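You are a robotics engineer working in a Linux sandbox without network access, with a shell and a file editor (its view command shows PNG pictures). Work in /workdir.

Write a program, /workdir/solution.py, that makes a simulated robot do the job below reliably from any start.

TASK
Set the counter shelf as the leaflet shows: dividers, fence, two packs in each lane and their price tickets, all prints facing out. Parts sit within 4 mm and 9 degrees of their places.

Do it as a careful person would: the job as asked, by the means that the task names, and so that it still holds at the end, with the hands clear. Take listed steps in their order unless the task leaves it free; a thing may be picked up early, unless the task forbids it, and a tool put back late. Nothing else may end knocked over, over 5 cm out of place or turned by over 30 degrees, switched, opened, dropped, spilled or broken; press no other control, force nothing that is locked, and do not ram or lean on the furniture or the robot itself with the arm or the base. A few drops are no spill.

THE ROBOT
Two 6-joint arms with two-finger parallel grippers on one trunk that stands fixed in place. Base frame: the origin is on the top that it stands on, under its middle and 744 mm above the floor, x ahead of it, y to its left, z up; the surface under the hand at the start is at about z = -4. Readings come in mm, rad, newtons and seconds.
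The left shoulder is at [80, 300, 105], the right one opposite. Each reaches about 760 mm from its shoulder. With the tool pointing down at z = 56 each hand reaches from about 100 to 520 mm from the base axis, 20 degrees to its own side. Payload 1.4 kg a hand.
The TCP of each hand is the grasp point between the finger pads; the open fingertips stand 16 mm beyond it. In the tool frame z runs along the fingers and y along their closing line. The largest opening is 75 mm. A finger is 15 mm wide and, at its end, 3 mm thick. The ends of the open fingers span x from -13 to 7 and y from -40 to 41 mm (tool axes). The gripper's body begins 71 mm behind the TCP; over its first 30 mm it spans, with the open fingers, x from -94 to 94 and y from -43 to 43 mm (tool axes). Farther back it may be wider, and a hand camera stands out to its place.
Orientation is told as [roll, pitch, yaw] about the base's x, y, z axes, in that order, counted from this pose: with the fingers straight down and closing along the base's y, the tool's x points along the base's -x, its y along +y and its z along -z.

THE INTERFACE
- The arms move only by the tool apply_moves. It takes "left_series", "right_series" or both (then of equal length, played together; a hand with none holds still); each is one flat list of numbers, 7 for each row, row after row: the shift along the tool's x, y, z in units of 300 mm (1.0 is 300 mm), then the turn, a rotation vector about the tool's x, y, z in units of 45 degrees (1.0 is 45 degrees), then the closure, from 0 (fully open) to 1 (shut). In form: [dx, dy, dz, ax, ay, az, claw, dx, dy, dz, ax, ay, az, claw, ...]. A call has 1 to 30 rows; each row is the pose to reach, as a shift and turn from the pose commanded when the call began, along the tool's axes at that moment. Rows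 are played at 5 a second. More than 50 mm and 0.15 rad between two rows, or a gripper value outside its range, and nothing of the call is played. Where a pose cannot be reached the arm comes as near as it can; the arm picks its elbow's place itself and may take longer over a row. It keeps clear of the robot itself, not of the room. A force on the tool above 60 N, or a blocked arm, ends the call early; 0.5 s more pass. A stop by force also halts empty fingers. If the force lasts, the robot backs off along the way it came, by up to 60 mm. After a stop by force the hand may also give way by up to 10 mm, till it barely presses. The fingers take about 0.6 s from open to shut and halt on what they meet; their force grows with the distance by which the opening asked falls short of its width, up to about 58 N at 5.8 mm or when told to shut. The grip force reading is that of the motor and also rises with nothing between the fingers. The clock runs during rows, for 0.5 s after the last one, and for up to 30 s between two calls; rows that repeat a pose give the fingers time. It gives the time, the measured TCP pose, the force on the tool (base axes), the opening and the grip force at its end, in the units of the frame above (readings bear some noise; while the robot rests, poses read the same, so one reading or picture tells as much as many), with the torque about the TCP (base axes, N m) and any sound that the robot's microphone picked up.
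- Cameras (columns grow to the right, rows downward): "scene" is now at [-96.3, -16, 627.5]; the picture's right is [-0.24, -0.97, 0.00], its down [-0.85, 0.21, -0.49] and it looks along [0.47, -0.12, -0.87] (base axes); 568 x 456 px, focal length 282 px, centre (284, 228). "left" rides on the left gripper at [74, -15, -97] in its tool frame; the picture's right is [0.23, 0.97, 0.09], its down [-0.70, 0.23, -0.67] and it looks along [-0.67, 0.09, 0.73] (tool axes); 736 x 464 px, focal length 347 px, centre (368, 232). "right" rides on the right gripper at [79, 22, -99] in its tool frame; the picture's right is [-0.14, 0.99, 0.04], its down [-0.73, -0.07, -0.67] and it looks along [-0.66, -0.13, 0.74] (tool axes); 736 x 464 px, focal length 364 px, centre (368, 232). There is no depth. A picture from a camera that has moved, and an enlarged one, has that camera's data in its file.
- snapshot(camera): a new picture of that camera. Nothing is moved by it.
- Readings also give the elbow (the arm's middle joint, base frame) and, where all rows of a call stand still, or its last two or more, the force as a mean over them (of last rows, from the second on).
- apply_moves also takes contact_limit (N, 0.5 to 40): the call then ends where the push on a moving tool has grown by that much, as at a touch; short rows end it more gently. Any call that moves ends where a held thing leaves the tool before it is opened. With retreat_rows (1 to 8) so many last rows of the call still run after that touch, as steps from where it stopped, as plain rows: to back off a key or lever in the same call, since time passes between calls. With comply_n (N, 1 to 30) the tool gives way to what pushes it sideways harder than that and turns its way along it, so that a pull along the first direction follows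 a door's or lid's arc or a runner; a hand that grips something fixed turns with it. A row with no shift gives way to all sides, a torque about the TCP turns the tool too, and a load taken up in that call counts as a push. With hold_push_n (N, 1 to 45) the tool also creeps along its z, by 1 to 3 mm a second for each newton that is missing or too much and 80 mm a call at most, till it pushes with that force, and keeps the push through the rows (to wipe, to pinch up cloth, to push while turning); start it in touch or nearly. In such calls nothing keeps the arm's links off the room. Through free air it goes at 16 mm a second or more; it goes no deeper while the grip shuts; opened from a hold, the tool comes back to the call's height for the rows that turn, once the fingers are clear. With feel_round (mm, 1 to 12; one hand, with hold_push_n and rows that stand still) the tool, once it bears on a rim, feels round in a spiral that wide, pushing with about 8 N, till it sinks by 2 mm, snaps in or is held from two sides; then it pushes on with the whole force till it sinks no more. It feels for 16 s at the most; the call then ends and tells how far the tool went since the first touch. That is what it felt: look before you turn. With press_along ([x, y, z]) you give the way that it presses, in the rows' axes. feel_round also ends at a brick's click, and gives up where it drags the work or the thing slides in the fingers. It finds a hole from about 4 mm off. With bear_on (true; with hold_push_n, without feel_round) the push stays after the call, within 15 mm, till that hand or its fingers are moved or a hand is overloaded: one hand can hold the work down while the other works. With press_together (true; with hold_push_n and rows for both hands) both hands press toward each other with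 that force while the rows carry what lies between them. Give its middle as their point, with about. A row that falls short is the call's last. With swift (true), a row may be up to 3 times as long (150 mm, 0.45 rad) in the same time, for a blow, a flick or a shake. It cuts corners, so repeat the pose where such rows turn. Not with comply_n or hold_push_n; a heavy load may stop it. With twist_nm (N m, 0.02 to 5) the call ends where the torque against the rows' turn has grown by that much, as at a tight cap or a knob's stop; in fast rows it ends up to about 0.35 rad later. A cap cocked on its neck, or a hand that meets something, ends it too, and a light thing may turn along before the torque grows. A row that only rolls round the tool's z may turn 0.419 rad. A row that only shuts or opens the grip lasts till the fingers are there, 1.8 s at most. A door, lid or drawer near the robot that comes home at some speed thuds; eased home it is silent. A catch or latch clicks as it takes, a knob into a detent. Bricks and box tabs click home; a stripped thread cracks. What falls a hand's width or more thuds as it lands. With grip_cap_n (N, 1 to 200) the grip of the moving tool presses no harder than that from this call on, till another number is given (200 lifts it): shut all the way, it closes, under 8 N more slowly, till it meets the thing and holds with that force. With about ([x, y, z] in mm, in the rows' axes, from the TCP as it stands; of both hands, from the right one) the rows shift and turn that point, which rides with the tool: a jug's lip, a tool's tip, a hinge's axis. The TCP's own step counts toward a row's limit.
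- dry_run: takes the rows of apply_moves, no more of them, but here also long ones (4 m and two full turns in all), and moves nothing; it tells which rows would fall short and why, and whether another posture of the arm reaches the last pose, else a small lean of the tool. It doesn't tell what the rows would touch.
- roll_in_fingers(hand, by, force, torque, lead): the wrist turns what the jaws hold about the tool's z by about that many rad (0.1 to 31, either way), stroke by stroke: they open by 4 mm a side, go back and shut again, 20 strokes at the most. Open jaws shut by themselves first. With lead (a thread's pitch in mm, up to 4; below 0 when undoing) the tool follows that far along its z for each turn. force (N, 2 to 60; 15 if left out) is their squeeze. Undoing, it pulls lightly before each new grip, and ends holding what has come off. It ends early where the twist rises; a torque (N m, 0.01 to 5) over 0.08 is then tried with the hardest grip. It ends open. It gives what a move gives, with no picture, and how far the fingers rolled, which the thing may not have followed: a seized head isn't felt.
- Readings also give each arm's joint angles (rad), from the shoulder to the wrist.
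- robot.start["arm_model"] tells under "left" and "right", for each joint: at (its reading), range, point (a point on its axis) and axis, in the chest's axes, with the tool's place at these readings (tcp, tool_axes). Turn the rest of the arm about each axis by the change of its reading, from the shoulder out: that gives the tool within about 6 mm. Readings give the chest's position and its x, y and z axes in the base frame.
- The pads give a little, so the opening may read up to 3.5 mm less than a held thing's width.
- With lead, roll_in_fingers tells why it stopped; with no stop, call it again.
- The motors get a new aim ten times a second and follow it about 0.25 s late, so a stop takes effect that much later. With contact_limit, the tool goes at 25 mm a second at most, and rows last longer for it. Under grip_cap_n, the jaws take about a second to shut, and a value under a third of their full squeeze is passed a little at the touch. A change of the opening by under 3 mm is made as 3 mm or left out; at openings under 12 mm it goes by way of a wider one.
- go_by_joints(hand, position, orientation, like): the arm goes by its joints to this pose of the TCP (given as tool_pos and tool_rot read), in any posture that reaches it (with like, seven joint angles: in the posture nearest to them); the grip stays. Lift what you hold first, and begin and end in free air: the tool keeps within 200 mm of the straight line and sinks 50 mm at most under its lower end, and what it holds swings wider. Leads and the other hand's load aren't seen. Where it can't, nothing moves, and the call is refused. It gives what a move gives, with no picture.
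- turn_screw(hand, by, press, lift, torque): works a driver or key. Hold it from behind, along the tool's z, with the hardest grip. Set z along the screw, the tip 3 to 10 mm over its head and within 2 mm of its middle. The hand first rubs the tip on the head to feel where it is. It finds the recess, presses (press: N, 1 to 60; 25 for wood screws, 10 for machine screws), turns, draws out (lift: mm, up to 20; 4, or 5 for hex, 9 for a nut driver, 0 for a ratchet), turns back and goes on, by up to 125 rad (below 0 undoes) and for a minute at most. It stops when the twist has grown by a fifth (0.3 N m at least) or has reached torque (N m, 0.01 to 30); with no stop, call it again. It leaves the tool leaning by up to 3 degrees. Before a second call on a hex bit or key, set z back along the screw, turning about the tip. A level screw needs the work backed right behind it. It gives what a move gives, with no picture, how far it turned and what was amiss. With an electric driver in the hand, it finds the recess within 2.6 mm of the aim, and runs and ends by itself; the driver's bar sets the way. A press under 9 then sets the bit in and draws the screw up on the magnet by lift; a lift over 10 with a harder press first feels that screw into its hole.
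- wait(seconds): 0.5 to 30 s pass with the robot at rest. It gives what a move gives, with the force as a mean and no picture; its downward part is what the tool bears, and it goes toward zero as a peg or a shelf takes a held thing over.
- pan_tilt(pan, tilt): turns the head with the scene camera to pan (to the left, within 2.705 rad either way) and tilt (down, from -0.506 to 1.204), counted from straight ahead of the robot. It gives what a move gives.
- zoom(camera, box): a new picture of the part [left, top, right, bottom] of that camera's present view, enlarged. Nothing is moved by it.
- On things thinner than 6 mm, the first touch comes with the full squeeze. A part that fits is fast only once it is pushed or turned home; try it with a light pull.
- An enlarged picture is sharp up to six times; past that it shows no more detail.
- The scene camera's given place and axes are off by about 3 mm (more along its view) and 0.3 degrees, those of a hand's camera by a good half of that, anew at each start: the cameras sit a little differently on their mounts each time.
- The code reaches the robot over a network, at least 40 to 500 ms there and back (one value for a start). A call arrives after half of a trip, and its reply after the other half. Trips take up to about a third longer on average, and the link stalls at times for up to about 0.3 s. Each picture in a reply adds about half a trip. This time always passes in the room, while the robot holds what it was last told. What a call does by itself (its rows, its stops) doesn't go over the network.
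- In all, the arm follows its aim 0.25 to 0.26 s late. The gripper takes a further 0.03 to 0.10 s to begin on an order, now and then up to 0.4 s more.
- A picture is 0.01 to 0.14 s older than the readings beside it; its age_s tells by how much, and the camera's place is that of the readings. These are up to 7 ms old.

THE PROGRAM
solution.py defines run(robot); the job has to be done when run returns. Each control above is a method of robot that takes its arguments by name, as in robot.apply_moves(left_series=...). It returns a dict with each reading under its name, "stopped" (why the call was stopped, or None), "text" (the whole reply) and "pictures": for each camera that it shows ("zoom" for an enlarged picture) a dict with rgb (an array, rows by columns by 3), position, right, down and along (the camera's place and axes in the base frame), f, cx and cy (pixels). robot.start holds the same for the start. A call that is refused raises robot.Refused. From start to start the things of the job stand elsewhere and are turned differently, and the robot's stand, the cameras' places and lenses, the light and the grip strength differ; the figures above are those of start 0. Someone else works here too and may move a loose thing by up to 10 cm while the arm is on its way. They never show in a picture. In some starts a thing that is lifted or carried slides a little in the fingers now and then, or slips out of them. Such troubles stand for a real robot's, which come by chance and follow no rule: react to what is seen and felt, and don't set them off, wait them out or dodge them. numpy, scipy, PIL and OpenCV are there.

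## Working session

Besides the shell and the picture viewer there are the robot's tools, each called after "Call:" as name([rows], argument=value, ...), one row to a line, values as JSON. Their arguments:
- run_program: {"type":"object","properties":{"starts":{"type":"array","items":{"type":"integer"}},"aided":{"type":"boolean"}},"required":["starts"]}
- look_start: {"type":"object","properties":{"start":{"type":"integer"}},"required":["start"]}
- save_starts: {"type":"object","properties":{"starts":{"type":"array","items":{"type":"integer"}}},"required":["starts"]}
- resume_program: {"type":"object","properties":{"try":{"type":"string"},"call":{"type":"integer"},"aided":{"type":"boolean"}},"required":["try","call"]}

Start 0 reads:
time: 0.0
left_tool_pos: [399.0, 294.4, 119.3]
left_tool_rot: [-0.01, 0.004, 0.005]
left_force: [0.0, -0.7, -0.2]
left_wrist_torque: [-0.02, -0.02, 0.0]
left_gripper_width: 75.1
left_grasp_force: 0.1
left_joint angles: [0.009, 0.438, 0.0, 1.311, 1.395, 1.56, 0.014]
left_elbow: [192.0, 298.9, 344.0]
right_tool_pos: [398.1, -293.8, 124.2]
right_tool_rot: [0.012, 0.01, -0.002]
right_force: [-0.7, 0.0, -0.4]
right_wrist_torque: [-0.03, -0.02, 0.01]
right_gripper_width: 75.1
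right_grasp_force: 0.1
right_joint angles: [0.01, 0.443, 0.0, 1.286, 1.422, 1.559, 0.012]
right_elbow: [193.2, -298.8, 343.0]
chest position: [-0.0, 0.1, 105.0]
chest axes: [[1.0, 0.0, 0.0], [0.0, 1.0, 0.0], [0.0, 0.0, 1.0]]
head pan, tilt: [-0.246, 1.063]
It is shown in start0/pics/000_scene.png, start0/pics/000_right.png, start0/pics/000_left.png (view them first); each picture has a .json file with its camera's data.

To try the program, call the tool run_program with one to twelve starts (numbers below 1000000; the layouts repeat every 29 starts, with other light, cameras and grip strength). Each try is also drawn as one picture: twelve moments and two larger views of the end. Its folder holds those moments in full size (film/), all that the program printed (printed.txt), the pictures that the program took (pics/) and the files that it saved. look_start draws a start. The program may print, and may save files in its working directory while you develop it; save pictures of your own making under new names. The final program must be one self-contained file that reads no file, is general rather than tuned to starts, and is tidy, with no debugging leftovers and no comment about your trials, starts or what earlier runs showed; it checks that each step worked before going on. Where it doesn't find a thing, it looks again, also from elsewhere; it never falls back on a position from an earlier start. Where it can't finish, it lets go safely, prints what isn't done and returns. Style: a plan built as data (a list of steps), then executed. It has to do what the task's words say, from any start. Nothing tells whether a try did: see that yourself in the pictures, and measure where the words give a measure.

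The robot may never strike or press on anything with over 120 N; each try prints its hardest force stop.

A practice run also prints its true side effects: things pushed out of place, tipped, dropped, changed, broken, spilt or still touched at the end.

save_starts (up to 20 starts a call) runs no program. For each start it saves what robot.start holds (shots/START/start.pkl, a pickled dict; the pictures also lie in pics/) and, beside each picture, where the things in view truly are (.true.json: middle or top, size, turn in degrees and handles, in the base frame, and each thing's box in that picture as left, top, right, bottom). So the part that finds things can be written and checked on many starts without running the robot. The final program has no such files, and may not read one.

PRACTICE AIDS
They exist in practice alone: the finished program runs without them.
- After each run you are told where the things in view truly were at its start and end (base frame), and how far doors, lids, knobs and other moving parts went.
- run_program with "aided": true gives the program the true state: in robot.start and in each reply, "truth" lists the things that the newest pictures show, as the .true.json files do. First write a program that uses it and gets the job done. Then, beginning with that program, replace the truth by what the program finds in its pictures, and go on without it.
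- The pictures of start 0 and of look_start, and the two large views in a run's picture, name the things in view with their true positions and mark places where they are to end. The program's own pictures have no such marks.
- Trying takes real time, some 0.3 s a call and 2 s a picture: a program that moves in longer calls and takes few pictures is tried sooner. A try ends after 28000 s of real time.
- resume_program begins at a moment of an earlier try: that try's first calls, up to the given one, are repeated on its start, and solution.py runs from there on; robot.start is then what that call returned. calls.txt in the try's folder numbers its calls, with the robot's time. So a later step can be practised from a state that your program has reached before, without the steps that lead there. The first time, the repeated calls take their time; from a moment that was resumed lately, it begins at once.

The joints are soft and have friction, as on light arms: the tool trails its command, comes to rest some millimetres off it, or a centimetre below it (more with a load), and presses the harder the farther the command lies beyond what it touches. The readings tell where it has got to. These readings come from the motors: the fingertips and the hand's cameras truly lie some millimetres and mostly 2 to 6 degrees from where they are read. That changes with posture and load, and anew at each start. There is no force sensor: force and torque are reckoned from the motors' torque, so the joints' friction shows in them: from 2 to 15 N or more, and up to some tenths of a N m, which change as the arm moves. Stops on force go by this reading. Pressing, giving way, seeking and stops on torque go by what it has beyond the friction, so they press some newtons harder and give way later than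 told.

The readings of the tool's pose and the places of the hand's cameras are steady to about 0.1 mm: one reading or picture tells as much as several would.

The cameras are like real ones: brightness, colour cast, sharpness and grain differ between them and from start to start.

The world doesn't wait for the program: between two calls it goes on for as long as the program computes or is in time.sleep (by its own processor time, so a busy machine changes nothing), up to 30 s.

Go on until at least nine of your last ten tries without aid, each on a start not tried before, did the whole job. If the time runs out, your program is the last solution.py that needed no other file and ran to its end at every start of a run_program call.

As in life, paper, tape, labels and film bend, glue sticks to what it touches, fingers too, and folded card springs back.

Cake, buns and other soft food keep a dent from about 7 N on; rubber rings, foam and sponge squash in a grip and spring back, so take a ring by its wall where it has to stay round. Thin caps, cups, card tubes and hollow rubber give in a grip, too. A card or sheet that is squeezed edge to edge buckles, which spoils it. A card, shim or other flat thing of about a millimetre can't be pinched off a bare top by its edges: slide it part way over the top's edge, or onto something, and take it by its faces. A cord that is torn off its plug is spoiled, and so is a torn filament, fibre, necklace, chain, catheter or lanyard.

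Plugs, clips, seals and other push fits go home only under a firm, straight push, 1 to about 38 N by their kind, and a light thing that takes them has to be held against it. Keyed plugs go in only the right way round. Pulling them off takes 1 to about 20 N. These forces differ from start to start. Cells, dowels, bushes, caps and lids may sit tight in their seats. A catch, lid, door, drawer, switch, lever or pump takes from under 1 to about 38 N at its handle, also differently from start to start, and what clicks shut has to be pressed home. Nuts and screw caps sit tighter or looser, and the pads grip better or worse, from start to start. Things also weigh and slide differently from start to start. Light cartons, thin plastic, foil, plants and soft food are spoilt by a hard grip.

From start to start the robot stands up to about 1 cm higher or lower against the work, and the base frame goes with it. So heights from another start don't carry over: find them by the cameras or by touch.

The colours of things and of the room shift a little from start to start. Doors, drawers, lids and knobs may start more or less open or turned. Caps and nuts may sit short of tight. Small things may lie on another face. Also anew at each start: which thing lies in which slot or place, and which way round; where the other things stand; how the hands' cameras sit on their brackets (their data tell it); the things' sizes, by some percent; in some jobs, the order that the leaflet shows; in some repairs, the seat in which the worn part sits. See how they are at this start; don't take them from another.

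```bash
cd /workdir; ls -laR . | head -50; cat start0/pics/*.json; nproc; free -g; python3 -c "import cv2, scipy, numpy; print(cv2.__version__, scipy.__version__, numpy.__version__)"
```

```text
.:
total 16
drwxr-xr-x  4 agent agent 4096 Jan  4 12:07 .
drwxr-xr-x 22 root  root  4096 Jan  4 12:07 ..
drwxr-xr-x  2 agent agent 4096 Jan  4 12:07 pics
drwxr-xr-x  3 agent agent 4096 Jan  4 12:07 start0

./pics:
total 8
drwxr-xr-x 2 agent agent 4096 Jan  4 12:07 .
drwxr-xr-x 4 agent agent 4096 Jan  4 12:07 ..

./start0:
total 12
drwxr-xr-x 3 agent agent 4096 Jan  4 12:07 .
drwxr-xr-x 4 agent agent 4096 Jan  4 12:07 ..
drwxr-xr-x 2 agent agent 4096 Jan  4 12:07 pics

./start0/pics:
total 1312
drwxr-xr-x 2 agent agent   4096 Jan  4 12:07 .
drwxr-xr-x 3 agent agent   4096 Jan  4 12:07 ..
-rw-r--r-- 1 agent agent    194 Jan  1  1970 000_left.json
-rw-r--r-- 1 agent agent 479007 Jan  1  1970 000_left.png
-rw-r--r-- 1 agent agent    198 Jan  1  1970 000_right.json
-rw-r--r-- 1 agent agent 381026 Jan  1  1970 000_right.png
-rw-r--r-- 1 agent agent    195 Jan  1  1970 000_scene.json
-rw-r--r-- 1 agent agent 455850 Jan  1  1970 000_scene.png
{"position": [325.1, 280.8, 217.0], "right": [-0.2371, 0.9664, -0.0993], "down": [0.7045, 0.2415, 0.6674], "along": [0.669, 0.0883, -0.738], "f": 346.9, "cx": 368.0, "cy": 232.0, "age_s": 0.063}{"position": [321.2, -272.4, 223.4], "right": [0.1414, 0.9894, -0.0325], "down": [0.7417, -0.0842, 0.6654], "along": [0.6557, -0.1182, -0.7458], "f": 364.5, "cx": 368.0, "cy": 232.0, "age_s": 0.076}{"position": [-96.3, -16.0, 627.5], "right": [-0.2437, -0.9698, 0.0], "down": [-0.8475, 0.213, -0.4861], "along": [0.4715, -0.1185, -0.8739], "f": 281.9, "cx": 284.0, "cy": 228.0, "age_s": 0.092}2
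               total        used        free      shared  buff/cache   available
Mem:               3           0           3           0           0           3
Swap:              0           0           0
4.12.0 1.16.1 2.3.5
```

View /workdir/start0/pics/000_scene.png

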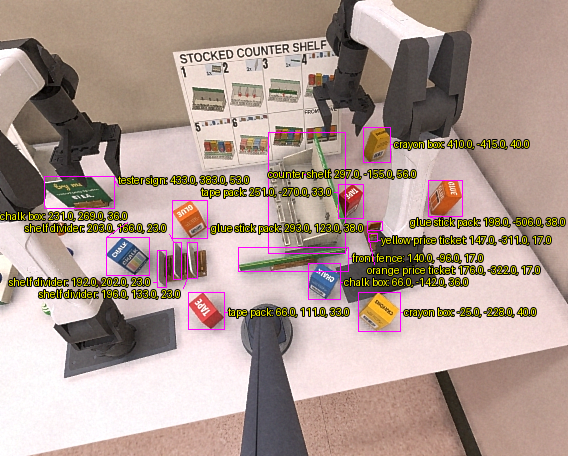

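View /workdir/start0/pics/000_right.png

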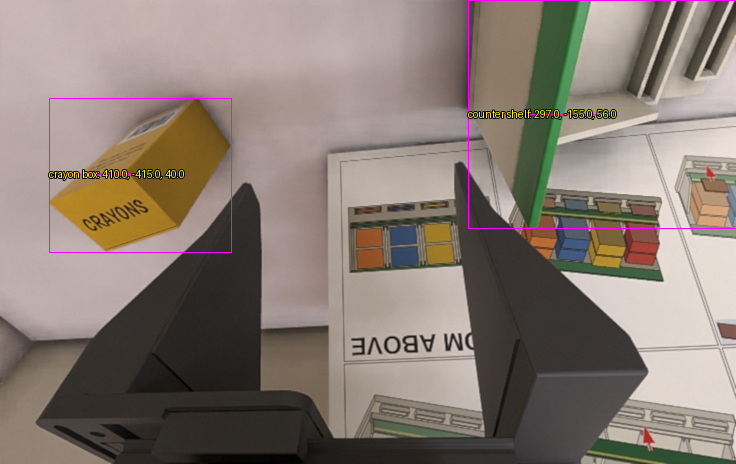

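View /workdir/start0/pics/000_left.png

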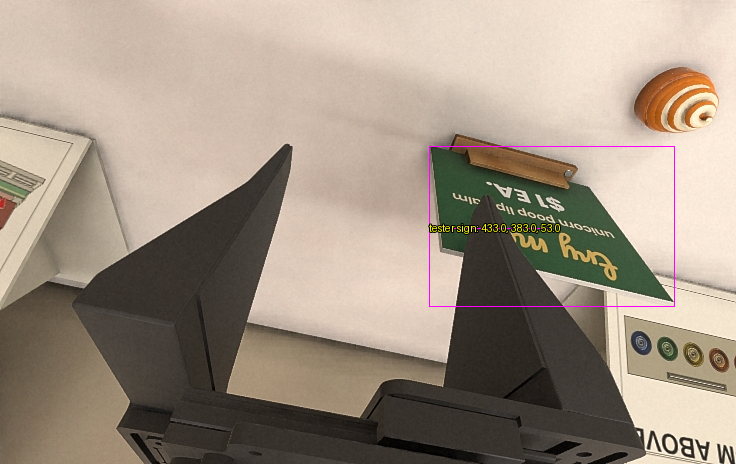

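Call:
save_starts(starts=[0,1,2,3,4,5,6,7,8,9,10,11,12,13,14,15,16,17,18,19])

```text
shots/0: start.pkl, pics/000_scene.true.json, pics/000_right.true.json, pics/000_left.true.json
shots/1: start.pkl, pics/000_scene.true.json, pics/000_right.true.json, pics/000_left.true.json
shots/2: start.pkl, pics/000_scene.true.json, pics/000_right.true.json, pics/000_left.true.json
shots/3: start.pkl, pics/000_scene.true.json, pics/000_right.true.json, pics/000_left.true.json
shots/4: start.pkl, pics/000_scene.true.json, pics/000_right.true.json, pics/000_left.true.json
shots/5: start.pkl, pics/000_scene.true.json, pics/000_right.true.json, pics/000_left.true.json
shots/6: start.pkl, pics/000_scene.true.json, pics/000_right.true.json, pics/000_left.true.json
shots/7: start.pkl, pics/000_scene.true.json, pics/000_right.true.json, pics/000_left.true.json
shots/8: start.pkl, pics/000_scene.true.json, pics/000_right.true.json, pics/000_left.true.json
shots/9: start.pkl, pics/000_scene.true.json, pics/000_right.true.json, pics/000_left.true.json
shots/10: start.pkl, pics/000_scene.true.json, pics/000_right.true.json, pics/000_left.true.json
shots/11: start.pkl, pics/000_scene.true.json, pics/000_right.true.json, pics/000_left.true.json
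shots/12: start.pkl, pics/000_scene.true.json, pics/000_right.true.json, pics/000_left.true.json
shots/13: start.pkl, pics/000_scene.true.json, pics/000_right.true.json, pics/000_left.true.json
shots/14: start.pkl, pics/000_scene.true.json, pics/000_right.true.json, pics/000_left.true.json
shots/15: start.pkl, pics/000_scene.true.json, pics/000_right.true.json, pics/000_left.true.json
shots/16: start.pkl, pics/000_scene.true.json, pics/000_right.true.json, pics/000_left.true.json
shots/17: start.pkl, pics/000_scene.true.json, pics/000_right.true.json, pics/000_left.true.json
shots/18: start.pkl, pics/000_scene.true.json, pics/000_right.true.json, pics/000_left.true.json
shots/19: start.pkl, pics/000_scene.true.json, pics/000_right.true.json, pics/000_left.true.json
```

Call:
look_start(start=1)

```text
time: 0.0
left_tool_pos: [398.1, 294.2, 115.1]
left_tool_rot: [-0.014, 0.009, 0.0]
left_force: [-0.4, 0.2, -0.6]
left_wrist_torque: [-0.01, -0.04, 0.02]
left_gripper_width: 75.0
left_grasp_force: 0.2
left_joint angles: [0.009, 0.438, 0.0, 1.328, 1.382, 1.557, 0.009]
left_elbow: [192.0, 298.7, 344.1]
right_tool_pos: [398.5, -293.6, 120.4]
right_tool_rot: [0.012, 0.019, 0.0]
right_force: [0.0, -0.6, 0.5]
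right_wrist_torque: [-0.02, -0.01, -0.01]
right_gripper_width: 75.0
right_grasp_force: 0.1
right_joint angles: [0.01, 0.454, 0.0, 1.288, 1.419, 1.557, 0.01]
right_elbow: [196.0, -299.0, 342.1]
chest position: [-0.2, -0.1, 104.7]
chest axes: [[1.0, 0.0, 0.0], [0.0, 1.0, 0.0], [0.0, 0.0, 1.0]]
head pan, tilt: [-0.168, 1.045]
pictures: runs/002_start1/pics/000_scene.png, runs/002_start1/pics/000_right.png, runs/002_start1/pics/000_left.png
```

```bash
cd /workdir; cat shots/0/pics/000_scene.true.json; echo; python3 -c "
import pickle
d=pickle.load(open('shots/0/start.pkl','rb'))
for k,v in d.items():
    if k!='pictures': print(k,repr(v))
for c,p in d['pictures'].items():
    print(c,{k:(v if k!='rgb' else v.shape) for k,v in p.items()})
"; ls shots/0/pics
```

```text
{"time_s": 0.0, "things": [{"name": "counter shelf", "centre": [297.0, -155.0, 56.0], "size": [269.0, 130.0, 120.0], "yaw": 176.0, "tilt": 0, "foot_top_z": [-4.0, 116.0], "box": [268, 132, 345, 253]}, {"name": "shelf divider", "centre": [192.0, 202.0, 23.0], "size": [4.0, 79.0, 43.0], "yaw": -93.0, "tilt": 0, "foot_top_z": [1.0, 45.0], "box": [157, 250, 166, 287]}, {"name": "shelf divider", "centre": [203.0, 166.0, 23.0], "size": [4.0, 79.0, 43.0], "yaw": -94.0, "tilt": 0, "foot_top_z": [1.0, 45.0], "box": [173, 242, 181, 279]}, {"name": "shelf divider", "centre": [196.0, 133.0, 23.0], "size": [4.0, 79.0, 43.0], "yaw": -89.0, "tilt": 0, "foot_top_z": [1.0, 45.0], "box": [187, 242, 197, 278]}, {"name": "front fence", "centre": [140.0, -96.0, 17.0], "size": [254.0, 4.0, 32.0], "yaw": -94.0, "tilt": 0, "foot_top_z": [1.0, 33.0], "box": [238, 247, 348, 271]}, {"name": "tape pack", "centre": [251.0, -270.0, 33.0], "size": [49.0, 36.0, 73.0], "yaw": 116.0, "tilt": 0, "foot_top_z": [-4.0, 69.0], "box": [338, 184, 363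, 218]}, {"name": "tape pack", "centre": [66.0, 111.0, 33.0], "size": [49.0, 36.0, 73.0], "yaw": 29.0, "tilt": 0, "foot_top_z": [-4.0, 69.0], "box": [188, 292, 224, 329]}, {"name": "crayon box", "centre": [-25.0, -228.0, 40.0], "size": [49.0, 36.0, 88.0], "yaw": 33.0, "tilt": 0, "foot_top_z": [-4.0, 84.0], "box": [358, 292, 400, 331]}, {"name": "crayon box", "centre": [410.0, -415.0, 40.0], "size": [49.0, 36.0, 88.0], "yaw": 101.0, "tilt": 0, "foot_top_z": [-4.0, 84.0], "box": [363, 127, 390, 162]}, {"name": "yellow price ticket", "centre": [147.0, -311.0, 17.0], "size": [43.0, 4.0, 32.0], "yaw": -98.0, "tilt": 0, "foot_top_z": [1.0, 33.0], "box": [368, 233, 377, 241]}, {"name": "chalk box", "centre": [231.0, 269.0, 36.0], "size": [49.0, 36.0, 81.0], "yaw": -44.0, "tilt": 0, "foot_top_z": [-4.0, 77.0], "box": [106, 237, 149, 275]}, {"name": "chalk box", "centre": [66.0, -142.0, 36.0], "size": [49.0, 36.0, 81.0], "yaw": 41.0, "tilt": 0, "foot_top_z": [-4.0, 77.0], "box": [308, 263, 340, 299]}, {"name": "glue stick pack", "centre": [293.0, 123.0, 38.0], "size": [49.0, 36.0, 85.0], "yaw": 116.0, "tilt": 0, "foot_top_z": [-4.0, 81.0], "box": [172, 200, 207, 238]}, {"name": "glue stick pack", "centre": [198.0, -506.0, 38.0], "size": [49.0, 36.0, 85.0], "yaw": 161.0, "tilt": 0, "foot_top_z": [-4.0, 81.0], "box": [428, 180, 462, 216]}, {"name": "orange price ticket", "centre": [176.0, -322.0, 17.0], "size": [43.0, 4.0, 32.0], "yaw": 86.0, "tilt": 0, "foot_top_z": [1.0, 33.0], "box": [367, 221, 382, 230]}, {"name": "tester sign", "centre": [433.0, 383.0, 53.0], "size": [117.0, 3.0, 102.0], "yaw": -94.0, "tilt": 0, "foot_top_z": [2.0, 104.0], "box": [44, 176, 114, 208]}]}
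stopped None
text 'time: 0.0\nleft_tool_pos: [399.0, 294.4, 119.3]\nleft_tool_rot: [-0.01, 0.004, 0.005]\nleft_force: [0.0, -0.7, -0.2]\nleft_wrist_torque: [-0.02, -0.02, 0.0]\nleft_gripper_width: 75.1\nleft_grasp_force: 0.1\nleft_joint angles: [0.009, 0.438, 0.0, 1.311, 1.395, 1.56, 0.014]\nleft_elbow: [192.0, 298.9, 344.0]\nright_tool_pos: [398.1, -293.8, 124.2]\nright_tool_rot: [0.012, 0.01, -0.002]\nright_force: [-0.7, 0.0, -0.4]\nright_wrist_torque: [-0.03, -0.02, 0.01]\nright_gripper_width: 75.1\nright_grasp_force: 0.1\nright_joint angles: [0.01, 0.443, 0.0, 1.286, 1.422, 1.559, 0.012]\nright_elbow: [193.2, -298.8, 343.0]\nchest position: [-0.0, 0.1, 105.0]\nchest axes: [[1.0, 0.0, 0.0], [0.0, 1.0, 0.0], [0.0, 0.0, 1.0]]\nhead pan, tilt: [-0.246, 1.063]'
time 0.0
left_tool_pos [399.0, 294.4, 119.3]
left_tool_rot [-0.01, 0.004, 0.005]
left_force [0.0, -0.7, -0.2]
left_wrist_torque [-0.02, -0.02, 0.0]
left_gripper_width 75.1
left_grasp_force 0.1
left_joint angles [0.009, 0.438, 0.0, 1.311, 1.395, 1.56, 0.014]
left_elbow [192.0, 298.9, 344.0]
right_tool_pos [398.1, -293.8, 124.2]
right_tool_rot [0.012, 0.01, -0.002]
right_force [-0.7, 0.0, -0.4]
right_wrist_torque [-0.03, -0.02, 0.01]
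right_gripper_width 75.1
right_grasp_force 0.1
right_joint angles [0.01, 0.443, 0.0, 1.286, 1.422, 1.559, 0.012]
right_elbow [193.2, -298.8, 343.0]
chest position [-0.0, 0.1, 105.0]
chest axes [[1.0, 0.0, 0.0], [0.0, 1.0, 0.0], [0.0, 0.0, 1.0]]
head pan, tilt [-0.246, 1.063]
arm_model {'left': {'at': [0.00873, 0.4386, 0.0, 1.31144, 1.39487, 1.55998, 0.01379], 'range': [[-2.58309, 3.01942], [-1.53589, 2.05949], [0.0, 0.0], [0.03491, 3.05433], [-1.53589, 1.53589], [0.03491, 3.10669], [-2.05949, 2.05949]], 'point': [[60.0, 300.0, -40.9], [80.0, 299.8, 0.0], [80.0, 299.8, 0.0], [192.1, 298.8, 239.0], [443.9, 296.6, 254.4], [483.1, 296.3, 180.3], [443.5, 296.3, 145.1]], 'axis': [[0.0, 0.0, -1.0], [0.0087, 1.0, 0.0], [0.0, 0.0, 0.0], [0.0087, 1.0, 0.0], [0.0087, 1.0, 0.0], [1.0, -0.0087, -0.0032], [0.0033, 0.0108, 0.9999]], 'slides': [False, False, False, False, False, False, False], 'tcp': [399.1, 294.6, 14.3], 'tool_axes': [[-1.0, -0.0051, 0.0033], [-0.0051, 0.9999, -0.0108], [-0.0033, -0.0108, -0.9999]]}, 'right': {'at': [0.0103, 0.44349, 0.0, 1.28666, 1.42244, 1.5584, 0.01134], 'range': [[-2.58309, 3.01942], [-1.53589, 2.05949], [0.0, 0.0], [0.03491, 3.05433], [-1.53589, 1.53589], [0.03491, 3.10669], [-2.05949, 2.05949]], 'point': [[60.0, -300.0, -40.9], [80.0, -299.8, 0.0], [80.0, -299.8, 0.0], [193.3, -298.6, 238.5], [444.7, -296.0, 258.8], [483.4, -295.6, 184.4], [443.5, -295.6, 149.6]], 'axis': [[0.0, 0.0, 1.0], [-0.0104, 0.9999, 0.0], [0.0, 0.0, 0.0], [-0.0104, 0.9999, 0.0], [-0.0104, 0.9999, 0.0], [-0.9999, -0.0104, 0.011], [-0.0111, 0.0124, -0.9999]], 'slides': [False, False, False, False, False, False, False], 'tcp': [398.0, -293.9, 19.1], 'tool_axes': [[-0.9999, 0.001, 0.0111], [0.0011, 0.9999, 0.0123], [-0.0111, 0.0124, -0.9999]]}}
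scene {'position': array([-96.3, -16. , 627.5]), 'right': array([-0.2437, -0.9698,  0.    ]), 'down': array([-0.8475,  0.213 , -0.4861]), 'along': array([ 0.4715, -0.1185, -0.8739]), 'f': 281.9, 'cx': 284.0, 'cy': 228.0, 'age_s': 0.092, 'rgb': (456, 568, 3)}
right {'position': array([ 321.2, -272.4,  223.4]), 'right': array([ 0.1414,  0.9894, -0.0325]), 'down': array([ 0.7417, -0.0842,  0.6654]), 'along': array([ 0.6557, -0.1182, -0.7458]), 'f': 364.5, 'cx': 368.0, 'cy': 232.0, 'age_s': 0.076, 'rgb': (464, 736, 3)}
left {'position': array([325.1, 280.8, 217. ]), 'right': array([-0.2371,  0.9664, -0.0993]), 'down': array([0.7045, 0.2415, 0.6674]), 'along': array([ 0.669 ,  0.0883, -0.738 ]), 'f': 346.9, 'cx': 368.0, 'cy': 232.0, 'age_s': 0.063, 'rgb': (464, 736, 3)}
000_left.json
000_left.png
000_left.true.json
000_right.json
000_right.png
000_right.true.json
000_scene.json
000_scene.png
000_scene.true.json
```

View /workdir/runs/002_start1/pics/000_scene.png

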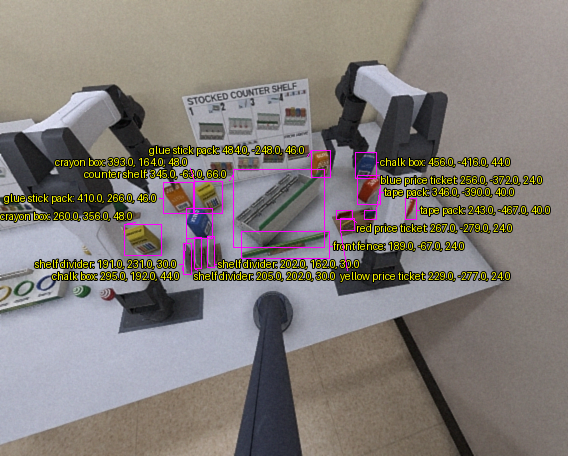

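Call:
save_starts(starts=[20,21,22,23,24,25,26,27,28])

```text
shots/20: start.pkl, pics/000_scene.true.json, pics/000_right.true.json, pics/000_left.true.json
shots/21: start.pkl, pics/000_scene.true.json, pics/000_right.true.json, pics/000_left.true.json
shots/22: start.pkl, pics/000_scene.true.json, pics/000_right.true.json, pics/000_left.true.json
shots/23: start.pkl, pics/000_scene.true.json, pics/000_right.true.json, pics/000_left.true.json
shots/24: start.pkl, pics/000_scene.true.json, pics/000_right.true.json, pics/000_left.true.json
shots/25: start.pkl, pics/000_scene.true.json, pics/000_right.true.json, pics/000_left.true.json
shots/26: start.pkl, pics/000_scene.true.json, pics/000_right.true.json, pics/000_left.true.json
shots/27: start.pkl, pics/000_scene.true.json, pics/000_right.true.json, pics/000_left.true.json
shots/28: start.pkl, pics/000_scene.true.json, pics/000_right.true.json, pics/000_left.true.json
```

```bash
cd /workdir; mkdir -p dev v; cat > dev/mont.py <<'E'
import pickle,cv2,numpy as np
for g in range(5):
    ims=[]
    for s in range(g*6,g*6+6):
        if s<29:
            d=pickle.load(open(f'shots/{s}/start.pkl','rb'))
            im=d['pictures']['scene']['rgb'][:,:,::-1].copy()
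            cv2.putText(im,str(s),(5,30),0,1,(0,0,255),2)
        else: im=im*0
        ims.append(im)
    cv2.imwrite(f'v/m{g}.png',np.vstack([np.hstack(ims[:3]),np.hstack(ims[3:])]))
E
python3 dev/mont.py
python3 - <<'E'
import json,pickle
for s in range(29):
    d=pickle.load(open(f'shots/{s}/start.pkl','rb'))
    T={}
    for c in ['scene','left','right']:
        for t in json.load(open(f'shots/{s}/pics/000_{c}.true.json'))['things']:
            T[(t['name'],tuple(t.get('centre',t.get('top',[]))))]=t
    p=d['pictures']
    print(s,p['scene']['position'],p['scene']['f'],p['left']['f'],p['right']['f'],d['head pan, tilt'])
    for t in T.values():
        if t['name'] in('counter shelf','front fence'): print('   ',t['name'],t['centre'],t['size'],t['yaw'],t['foot_top_z'])
    print('    ',sorted(set((t['name'],tuple(t['size'])) for t in T.values() if t['name'] not in ('counter shelf','front fence'))))
E
```

```text
0 [-96.3 -16.  627.5] 281.9 346.9 364.5 [-0.246, 1.063]
    counter shelf [297.0, -155.0, 56.0] [269.0, 130.0, 120.0] 176.0 [-4.0, 116.0]
    front fence [140.0, -96.0, 17.0] [254.0, 4.0, 32.0] -94.0 [1.0, 33.0]
     [('chalk box', (49.0, 36.0, 81.0)), ('crayon box', (49.0, 36.0, 88.0)), ('glue stick pack', (49.0, 36.0, 85.0)), ('orange price ticket', (43.0, 4.0, 32.0)), ('shelf divider', (4.0, 79.0, 43.0)), ('tape pack', (49.0, 36.0, 73.0)), ('tester sign', (117.0, 3.0, 102.0)), ('yellow price ticket', (43.0, 4.0, 32.0))]
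1 [-94.2 -11.1 628.7] 215.1 348.3 366.8 [-0.168, 1.045]
    counter shelf [345.0, -63.0, 66.0] [294.0, 142.0, 132.0] 129.0 [0.0, 132.0]
    front fence [189.0, -67.0, 24.0] [278.0, 4.0, 35.0] -84.0 [6.0, 41.0]
     [('blue price ticket', (47.0, 4.0, 35.0)), ('chalk box', (54.0, 39.0, 89.0)), ('crayon box', (54.0, 39.0, 97.0)), ('glue stick pack', (54.0, 39.0, 93.0)), ('red price ticket', (47.0, 4.0, 35.0)), ('shelf divider', (4.0, 86.0, 47.0)), ('tape pack', (54.0, 39.0, 80.0)), ('yellow price ticket', (47.0, 4.0, 35.0))]
2 [-86.5 -16.5 638.7] 248.5 410.2 367.6 [-0.22, 0.904]
    counter shelf [367.0, -149.0, 52.0] [269.0, 130.0, 120.0] 103.0 [-8.0, 112.0]
    front fence [246.0, -138.0, 14.0] [254.0, 4.0, 32.0] -79.0 [-2.0, 30.0]
     [('blue price ticket', (43.0, 4.0, 32.0)), ('chalk box', (49.0, 36.0, 81.0)), ('crayon box', (49.0, 36.0, 88.0)), ('glue stick pack', (49.0, 36.0, 85.0)), ('red price ticket', (43.0, 4.0, 32.0)), ('shelf divider', (4.0, 79.0, 43.0)), ('tape pack', (49.0, 36.0, 73.0)), ('yellow price ticket', (43.0, 4.0, 32.0))]
3 [-100.1  -31.9  626.5] 224.5 342.5 370.6 [-0.489, 1.045]
    counter shelf [290.0, -272.0, 58.0] [297.0, 144.0, 133.0] -99.0 [-8.0, 125.0]
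    front fence [174.0, -299.0, 15.0] [281.0, 4.0, 35.0] -93.0 [-2.0, 33.0]
     [('blue price ticket', (48.0, 4.0, 35.0)), ('chalk box', (54.0, 40.0, 89.0)), ('crayon box', (54.0, 40.0, 98.0)), ('glue stick pack', (54.0, 40.0, 94.0)), ('red price ticket', (48.0, 4.0, 35.0)), ('shelf divider', (4.0, 87.0, 48.0)), ('tape pack', (54.0, 40.0, 81.0)), ('yellow price ticket', (48.0, 4.0, 35.0))]
4 [-85.8  16.2 639.6] 223.5 422.4 388.8 [0.215, 0.892]
    counter shelf [329.0, 58.0, 68.0] [308.0, 148.0, 138.0] 88.0 [-1.0, 137.0]
    front fence [197.0, 83.0, 24.0] [290.0, 4.0, 37.0] -93.0 [6.0, 42.0]
     [('blue price ticket', (49.0, 4.0, 37.0)), ('chalk box', (56.0, 41.0, 92.0)), ('crayon box', (56.0, 41.0, 101.0)), ('glue stick pack', (56.0, 41.0, 97.0)), ('orange price ticket', (49.0, 4.0, 37.0)), ('red price ticket', (49.0, 4.0, 37.0)), ('shelf divider', (4.0, 90.0, 49.0)), ('tape pack', (56.0, 41.0, 84.0)), ('yellow price ticket', (49.0, 4.0, 37.0))]
5 [-92.8  11.7 630.2] 293.6 405.6 362.2 [0.173, 1.023]
    counter shelf [372.0, 165.0, 58.0] [282.0, 136.0, 126.0] -89.0 [-5.0, 121.0]
    front fence [225.0, 125.0, 17.0] [267.0, 4.0, 34.0] -93.0 [1.0, 34.0]
     [('blue price ticket', (45.0, 4.0, 34.0)), ('chalk box', (51.0, 38.0, 85.0)), ('crayon box', (51.0, 38.0, 93.0)), ('glue stick pack', (51.0, 38.0, 89.0)), ('red price ticket', (45.0, 4.0, 34.0)), ('shelf divider', (4.0, 83.0, 45.0)), ('tape pack', (51.0, 38.0, 77.0)), ('yellow price ticket', (45.0, 4.0, 34.0))]
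6 [-99.4 -12.2 624. ] 216.0 393.9 407.2 [-0.199, 1.119]
    counter shelf [301.0, -35.0, 63.0] [289.0, 140.0, 129.0] -97.0 [-1.0, 128.0]
    front fence [181.0, -24.0, 22.0] [273.0, 4.0, 34.0] -97.0 [5.0, 39.0]
     [('blue price ticket', (47.0, 4.0, 34.0)), ('chalk box', (53.0, 38.0, 87.0)), ('crayon box', (53.0, 38.0, 95.0)), ('glue stick pack', (53.0, 38.0, 91.0)), ('red price ticket', (47.0, 4.0, 34.0)), ('shelf divider', (4.0, 85.0, 47.0)), ('tape pack', (53.0, 38.0, 79.0)), ('yellow price ticket', (47.0, 4.0, 34.0))]
7 [-94.5  -9.4 628.1] 216.9 404.2 374.0 [-0.141, 1.054]
    counter shelf [325.0, -63.0, 63.0] [304.0, 147.0, 136.0] -79.0 [-5.0, 131.0]
    front fence [217.0, -115.0, 19.0] [287.0, 4.0, 36.0] -82.0 [1.0, 37.0]
     [('blue price ticket', (49.0, 4.0, 36.0)), ('chalk box', (55.0, 40.0, 91.0)), ('crayon box', (55.0, 40.0, 100.0)), ('glue stick pack', (55.0, 40.0, 96.0)), ('orange price ticket', (49.0, 4.0, 36.0)), ('red price ticket', (49.0, 4.0, 36.0)), ('shelf divider', (4.0, 89.0, 49.0)), ('tape pack', (55.0, 40.0, 83.0)), ('yellow price ticket', (49.0, 4.0, 36.0))]
8 [-95.1  24.2 631.4] 281.2 413.8 421.4 [0.358, 1.007]
    counter shelf [343.0, 172.0, 52.0] [269.0, 130.0, 120.0] -107.0 [-8.0, 113.0]
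    front fence [205.0, 175.0, 14.0] [254.0, 4.0, 32.0] -82.0 [-2.0, 30.0]
     [('blue price ticket', (43.0, 4.0, 32.0)), ('chalk box', (49.0, 36.0, 81.0)), ('crayon box', (49.0, 36.0, 88.0)), ('glue stick pack', (49.0, 36.0, 85.0)), ('red price ticket', (43.0, 4.0, 32.0)), ('shelf divider', (4.0, 79.0, 43.0)), ('tape pack', (49.0, 36.0, 73.0)), ('yellow price ticket', (43.0, 4.0, 32.0))]
9 [-93.9  -1.9 628.1] 221.1 385.2 396.5 [-0.028, 1.054]
    counter shelf [335.0, -23.0, 62.0] [288.0, 139.0, 129.0] -95.0 [-2.0, 126.0]
    front fence [222.0, 10.0, 21.0] [272.0, 4.0, 34.0] -92.0 [4.0, 38.0]
     [('blue price ticket', (46.0, 4.0, 34.0)), ('chalk box', (52.0, 38.0, 87.0)), ('crayon box', (52.0, 38.0, 95.0)), ('glue stick pack', (52.0, 38.0, 91.0)), ('red price ticket', (46.0, 4.0, 34.0)), ('shelf divider', (4.0, 84.0, 46.0)), ('tape pack', (52.0, 38.0, 78.0)), ('yellow price ticket', (46.0, 4.0, 34.0))]
10 [-81.4  -7.6 644.1] 215.4 360.3 408.7 [-0.096, 0.834]
    counter shelf [374.0, -24.0, 52.0] [274.0, 132.0, 122.0] -64.0 [-10.0, 113.0]
    front fence [239.0, -97.0, 12.0] [258.0, 4.0, 33.0] -78.0 [-4.0, 29.0]
     [('blue price ticket', (44.0, 4.0, 33.0)), ('chalk box', (50.0, 36.0, 82.0)), ('crayon box', (50.0, 36.0, 90.0)), ('glue stick pack', (50.0, 36.0, 86.0)), ('orange price ticket', (44.0, 4.0, 33.0)), ('red price ticket', (44.0, 4.0, 33.0)), ('shelf divider', (4.0, 80.0, 44.0)), ('tape pack', (50.0, 36.0, 75.0)), ('yellow price ticket', (44.0, 4.0, 33.0))]
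11 [-96.1 -29.3 632.4] 254.0 393.3 337.9 [-0.431, 0.99]
    counter shelf [317.0, -259.0, 60.0] [296.0, 143.0, 132.0] -85.0 [-6.0, 126.0]
    front fence [216.0, -283.0, 18.0] [279.0, 4.0, 35.0] -85.0 [0.0, 35.0]
     [('blue price ticket', (48.0, 4.0, 35.0)), ('chalk box', (54.0, 39.0, 89.0)), ('crayon box', (54.0, 39.0, 97.0)), ('glue stick pack', (54.0, 39.0, 93.0)), ('orange price ticket', (48.0, 4.0, 35.0)), ('red price ticket', (48.0, 4.0, 35.0)), ('shelf divider', (4.0, 87.0, 48.0)), ('tape pack', (54.0, 39.0, 81.0)), ('yellow price ticket', (48.0, 4.0, 35.0))]
12 [-93.9 -16.4 630. ] 263.0 345.1 368.9 [-0.244, 1.025]
    counter shelf [323.0, -107.0, 58.0] [271.0, 131.0, 121.0] -91.0 [-3.0, 118.0]
    front fence [223.0, -135.0, 19.0] [256.0, 4.0, 32.0] -88.0 [3.0, 35.0]
     [('chalk box', (49.0, 36.0, 81.0)), ('crayon box', (49.0, 36.0, 89.0)), ('glue stick pack', (49.0, 36.0, 85.0)), ('red price ticket', (44.0, 4.0, 32.0)), ('shelf divider', (4.0, 80.0, 44.0)), ('tape pack', (49.0, 36.0, 74.0)), ('tester sign', (116.0, 3.0, 101.0)), ('yellow price ticket', (44.0, 4.0, 32.0))]
13 [-95.2 -38.4 638.8] 216.9 404.3 338.4 [-0.536, 0.904]
    counter shelf [396.0, -159.0, 57.0] [269.0, 130.0, 121.0] 1.0 [-4.0, 117.0]
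    front fence [235.0, -249.0, 18.0] [254.0, 4.0, 32.0] -88.0 [2.0, 34.0]
     [('blue price ticket', (43.0, 4.0, 32.0)), ('chalk box', (49.0, 36.0, 81.0)), ('crayon box', (49.0, 36.0, 89.0)), ('glue stick pack', (49.0, 36.0, 85.0)), ('orange price ticket', (43.0, 4.0, 32.0)), ('shelf divider', (4.0, 79.0, 43.0)), ('tape pack', (49.0, 36.0, 73.0)), ('yellow price ticket', (43.0, 4.0, 32.0))]
14 [-106.9  -40.1  628.5] 213.5 377.2 350.4 [-0.646, 1.049]
    counter shelf [275.0, -391.0, 55.0] [281.0, 135.0, 126.0] -115.0 [-8.0, 118.0]
    front fence [118.0, -423.0, 15.0] [265.0, 4.0, 33.0] -99.0 [-2.0, 31.0]
     [('blue price ticket', (45.0, 4.0, 33.0)), ('chalk box', (51.0, 37.0, 84.0)), ('crayon box', (51.0, 37.0, 92.0)), ('glue stick pack', (51.0, 37.0, 88.0)), ('red price ticket', (45.0, 4.0, 33.0)), ('shelf divider', (4.0, 82.0, 45.0)), ('tape pack', (51.0, 37.0, 77.0)), ('yellow price ticket', (45.0, 4.0, 33.0))]
15 [-90.2   4.2 632. ] 275.5 345.4 393.7 [0.061, 0.997]
    counter shelf [385.0, -19.0, 59.0] [288.0, 139.0, 129.0] -97.0 [-5.0, 124.0]
    front fence [220.0, -19.0, 18.0] [272.0, 4.0, 34.0] -98.0 [1.0, 35.0]
     [('blue price ticket', (46.0, 4.0, 34.0)), ('chalk box', (52.0, 38.0, 87.0)), ('crayon box', (52.0, 38.0, 95.0)), ('glue stick pack', (52.0, 38.0, 91.0)), ('red price ticket', (46.0, 4.0, 34.0)), ('shelf divider', (4.0, 85.0, 46.0)), ('tape pack', (52.0, 38.0, 79.0)), ('yellow price ticket', (46.0, 4.0, 34.0))]
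16 [-87.7   4.5 635. ] 274.7 355.6 373.0 [0.063, 0.955]
    counter shelf [373.0, 41.0, 59.0] [266.0, 128.0, 119.0] -71.0 [0.0, 119.0]
    front fence [234.0, 75.0, 21.0] [251.0, 4.0, 32.0] -102.0 [6.0, 37.0]
     [('blue price ticket', (43.0, 4.0, 32.0)), ('chalk box', (48.0, 35.0, 80.0)), ('crayon box', (48.0, 35.0, 87.0)), ('glue stick pack', (48.0, 35.0, 84.0)), ('red price ticket', (43.0, 4.0, 32.0)), ('shelf divider', (4.0, 78.0, 43.0)), ('tape pack', (48.0, 35.0, 72.0)), ('yellow price ticket', (43.0, 4.0, 32.0))]
17 [-96.6 -40.3 638.4] 257.8 407.8 423.3 [-0.565, 0.909]
    counter shelf [368.0, -316.0, 62.0] [277.0, 134.0, 124.0] -86.0 [0.0, 124.0]
    front fence [244.0, -342.0, 22.0] [262.0, 4.0, 33.0] -87.0 [5.0, 38.0]
     [('blue price ticket', (45.0, 4.0, 33.0)), ('chalk box', (50.0, 37.0, 83.0)), ('crayon box', (50.0, 37.0, 91.0)), ('glue stick pack', (50.0, 37.0, 87.0)), ('red price ticket', (45.0, 4.0, 33.0)), ('shelf divider', (4.0, 81.0, 45.0)), ('tape pack', (50.0, 37.0, 76.0)), ('yellow price ticket', (45.0, 4.0, 33.0))]
18 [-94.6  14.6 628.9] 221.9 341.1 379.8 [0.22, 1.042]
    counter shelf [321.0, 141.0, 61.0] [287.0, 139.0, 128.0] -90.0 [-3.0, 126.0]
    front fence [218.0, 146.0, 20.0] [271.0, 4.0, 34.0] -91.0 [3.0, 37.0]
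     [('blue price ticket', (46.0, 4.0, 34.0)), ('chalk box', (52.0, 38.0, 86.0)), ('crayon box', (52.0, 38.0, 94.0)), ('glue stick pack', (52.0, 38.0, 90.0)), ('orange price ticket', (46.0, 4.0, 34.0)), ('red price ticket', (46.0, 4.0, 34.0)), ('shelf divider', (4.0, 84.0, 46.0)), ('tape pack', (52.0, 38.0, 78.0)), ('yellow price ticket', (46.0, 4.0, 34.0))]
19 [-98.2 -33.8 632.7] 275.4 405.9 340.2 [-0.501, 0.988]
    counter shelf [342.0, -230.0, 65.0] [308.0, 149.0, 138.0] -78.0 [-4.0, 134.0]
    front fence [228.0, -228.0, 21.0] [291.0, 4.0, 37.0] -84.0 [2.0, 39.0]
     [('blue price ticket', (50.0, 4.0, 37.0)), ('chalk box', (56.0, 41.0, 93.0)), ('crayon box', (56.0, 41.0, 101.0)), ('glue stick pack', (56.0, 41.0, 97.0)), ('red price ticket', (50.0, 4.0, 37.0)), ('shelf divider', (4.0, 91.0, 50.0)), ('tape pack', (56.0, 41.0, 84.0)), ('yellow price ticket', (50.0, 4.0, 37.0))]
20 [-93.9 -10.1 628.8] 283.2 345.3 360.2 [-0.152, 1.042]
    counter shelf [347.0, 1.0, 61.0] [285.0, 137.0, 128.0] -71.0 [-3.0, 124.0]
    front fence [228.0, -53.0, 20.0] [269.0, 4.0, 34.0] -85.0 [3.0, 37.0]
     [('blue price ticket', (46.0, 4.0, 34.0)), ('chalk box', (52.0, 38.0, 86.0)), ('crayon box', (52.0, 38.0, 94.0)), ('glue stick pack', (52.0, 38.0, 90.0)), ('red price ticket', (46.0, 4.0, 34.0)), ('shelf divider', (4.0, 84.0, 46.0)), ('tape pack', (52.0, 38.0, 78.0)), ('yellow price ticket', (46.0, 4.0, 34.0))]
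21 [-100.7  -15.7  623.6] 225.1 371.8 407.5 [-0.258, 1.124]
    counter shelf [314.0, -95.0, 53.0] [279.0, 135.0, 125.0] -89.0 [-10.0, 115.0]
    front fence [221.0, -148.0, 13.0] [263.0, 4.0, 33.0] -87.0 [-4.0, 29.0]
     [('blue price ticket', (45.0, 4.0, 33.0)), ('chalk box', (51.0, 37.0, 84.0)), ('crayon box', (51.0, 37.0, 92.0)), ('glue stick pack', (51.0, 37.0, 88.0)), ('orange price ticket', (45.0, 4.0, 33.0)), ('shelf divider', (4.0, 82.0, 45.0)), ('tape pack', (51.0, 37.0, 76.0)), ('tester sign', (122.0, 3.0, 107.0))]
22 [-103.3   18.5  622.1] 221.6 343.9 389.3 [0.316, 1.148]
    counter shelf [293.0, 113.0, 56.0] [273.0, 132.0, 122.0] -95.0 [-5.0, 117.0]
    front fence [192.0, 78.0, 17.0] [257.0, 4.0, 32.0] -94.0 [0.0, 33.0]
     [('blue price ticket', (44.0, 4.0, 32.0)), ('chalk box', (50.0, 36.0, 82.0)), ('crayon box', (50.0, 36.0, 90.0)), ('glue stick pack', (50.0, 36.0, 86.0)), ('red price ticket', (44.0, 4.0, 32.0)), ('shelf divider', (4.0, 80.0, 44.0)), ('tape pack', (50.0, 36.0, 74.0)), ('yellow price ticket', (44.0, 4.0, 32.0))]
23 [-95.9 -17.9 628.4] 241.4 395.4 404.4 [-0.272, 1.049]
    counter shelf [314.0, -103.0, 56.0] [287.0, 139.0, 129.0] -83.0 [-8.0, 120.0]
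    front fence [198.0, -56.0, 15.0] [271.0, 4.0, 34.0] -96.0 [-2.0, 32.0]
     [('blue price ticket', (46.0, 4.0, 34.0)), ('chalk box', (52.0, 38.0, 86.0)), ('crayon box', (52.0, 38.0, 94.0)), ('glue stick pack', (52.0, 38.0, 90.0)), ('red price ticket', (46.0, 4.0, 34.0)), ('shelf divider', (4.0, 84.0, 46.0)), ('tape pack', (52.0, 38.0, 78.0)), ('yellow price ticket', (46.0, 4.0, 34.0))]
24 [-83.3 -12.7 642.2] 223.7 364.7 416.4 [-0.164, 0.859]
    counter shelf [326.0, -68.0, 64.0] [303.0, 146.0, 135.0] -96.0 [-3.0, 132.0]
    front fence [222.0, -47.0, 21.0] [286.0, 4.0, 36.0] -98.0 [3.0, 39.0]
     [('blue price ticket', (49.0, 4.0, 36.0)), ('chalk box', (55.0, 40.0, 91.0)), ('crayon box', (55.0, 40.0, 99.0)), ('glue stick pack', (55.0, 40.0, 95.0)), ('red price ticket', (49.0, 4.0, 36.0)), ('shelf divider', (4.0, 89.0, 49.0)), ('tape pack', (55.0, 40.0, 83.0)), ('yellow price ticket', (49.0, 4.0, 36.0))]
25 [-89.   -5.  633.6] 222.7 422.6 405.6 [-0.072, 0.974]
    counter shelf [390.0, -92.0, 60.0] [296.0, 143.0, 132.0] -68.0 [-6.0, 127.0]
    front fence [250.0, -119.0, 18.0] [279.0, 4.0, 35.0] -76.0 [1.0, 36.0]
     [('blue price ticket', (48.0, 4.0, 35.0)), ('chalk box', (54.0, 39.0, 89.0)), ('crayon box', (54.0, 39.0, 97.0)), ('glue stick pack', (54.0, 39.0, 93.0)), ('red price ticket', (48.0, 4.0, 35.0)), ('shelf divider', (4.0, 87.0, 48.0)), ('tape pack', (54.0, 39.0, 81.0)), ('yellow price ticket', (48.0, 4.0, 35.0))]
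26 [-92.3  -8.1 630.2] 221.2 389.8 391.6 [-0.119, 1.023]
    counter shelf [363.0, -88.0, 60.0] [302.0, 146.0, 135.0] -94.0 [-7.0, 128.0]
    front fence [201.0, -22.0, 17.0] [285.0, 4.0, 36.0] -95.0 [-1.0, 35.0]
     [('blue price ticket', (49.0, 4.0, 36.0)), ('chalk box', (55.0, 40.0, 91.0)), ('crayon box', (55.0, 40.0, 99.0)), ('glue stick pack', (55.0, 40.0, 95.0)), ('red price ticket', (49.0, 4.0, 36.0)), ('shelf divider', (4.0, 89.0, 49.0)), ('tape pack', (55.0, 40.0, 82.0)), ('yellow price ticket', (49.0, 4.0, 36.0))]
27 [-87.2  14.8 637.3] 244.6 351.3 374.8 [0.201, 0.923]
    counter shelf [323.0, 97.0, 63.0] [302.0, 146.0, 135.0] -100.0 [-4.0, 131.0]
    front fence [208.0, 138.0, 20.0] [285.0, 4.0, 36.0] -94.0 [2.0, 38.0]
     [('blue price ticket', (49.0, 4.0, 36.0)), ('chalk box', (55.0, 40.0, 91.0)), ('crayon box', (55.0, 40.0, 99.0)), ('glue stick pack', (55.0, 40.0, 95.0)), ('red price ticket', (49.0, 4.0, 36.0)), ('shelf divider', (4.0, 89.0, 49.0)), ('tape pack', (55.0, 40.0, 82.0)), ('yellow price ticket', (49.0, 4.0, 36.0))]
28 [-94.9 -11.  628. ] 222.9 385.9 385.4 [-0.168, 1.056]
    counter shelf [396.0, -120.0, 56.0] [282.0, 136.0, 126.0] -177.0 [-7.0, 119.0]
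    front fence [228.0, -51.0, 16.0] [266.0, 4.0, 34.0] -82.0 [-1.0, 32.0]
     [('blue price ticket', (45.0, 4.0, 34.0)), ('chalk box', (51.0, 37.0, 85.0)), ('crayon box', (51.0, 37.0, 93.0)), ('glue stick pack', (51.0, 37.0, 89.0)), ('red price ticket', (45.0, 4.0, 34.0)), ('shelf divider', (4.0, 83.0, 45.0)), ('tape pack', (51.0, 37.0, 77.0)), ('yellow price ticket', (45.0, 4.0, 34.0))]
```

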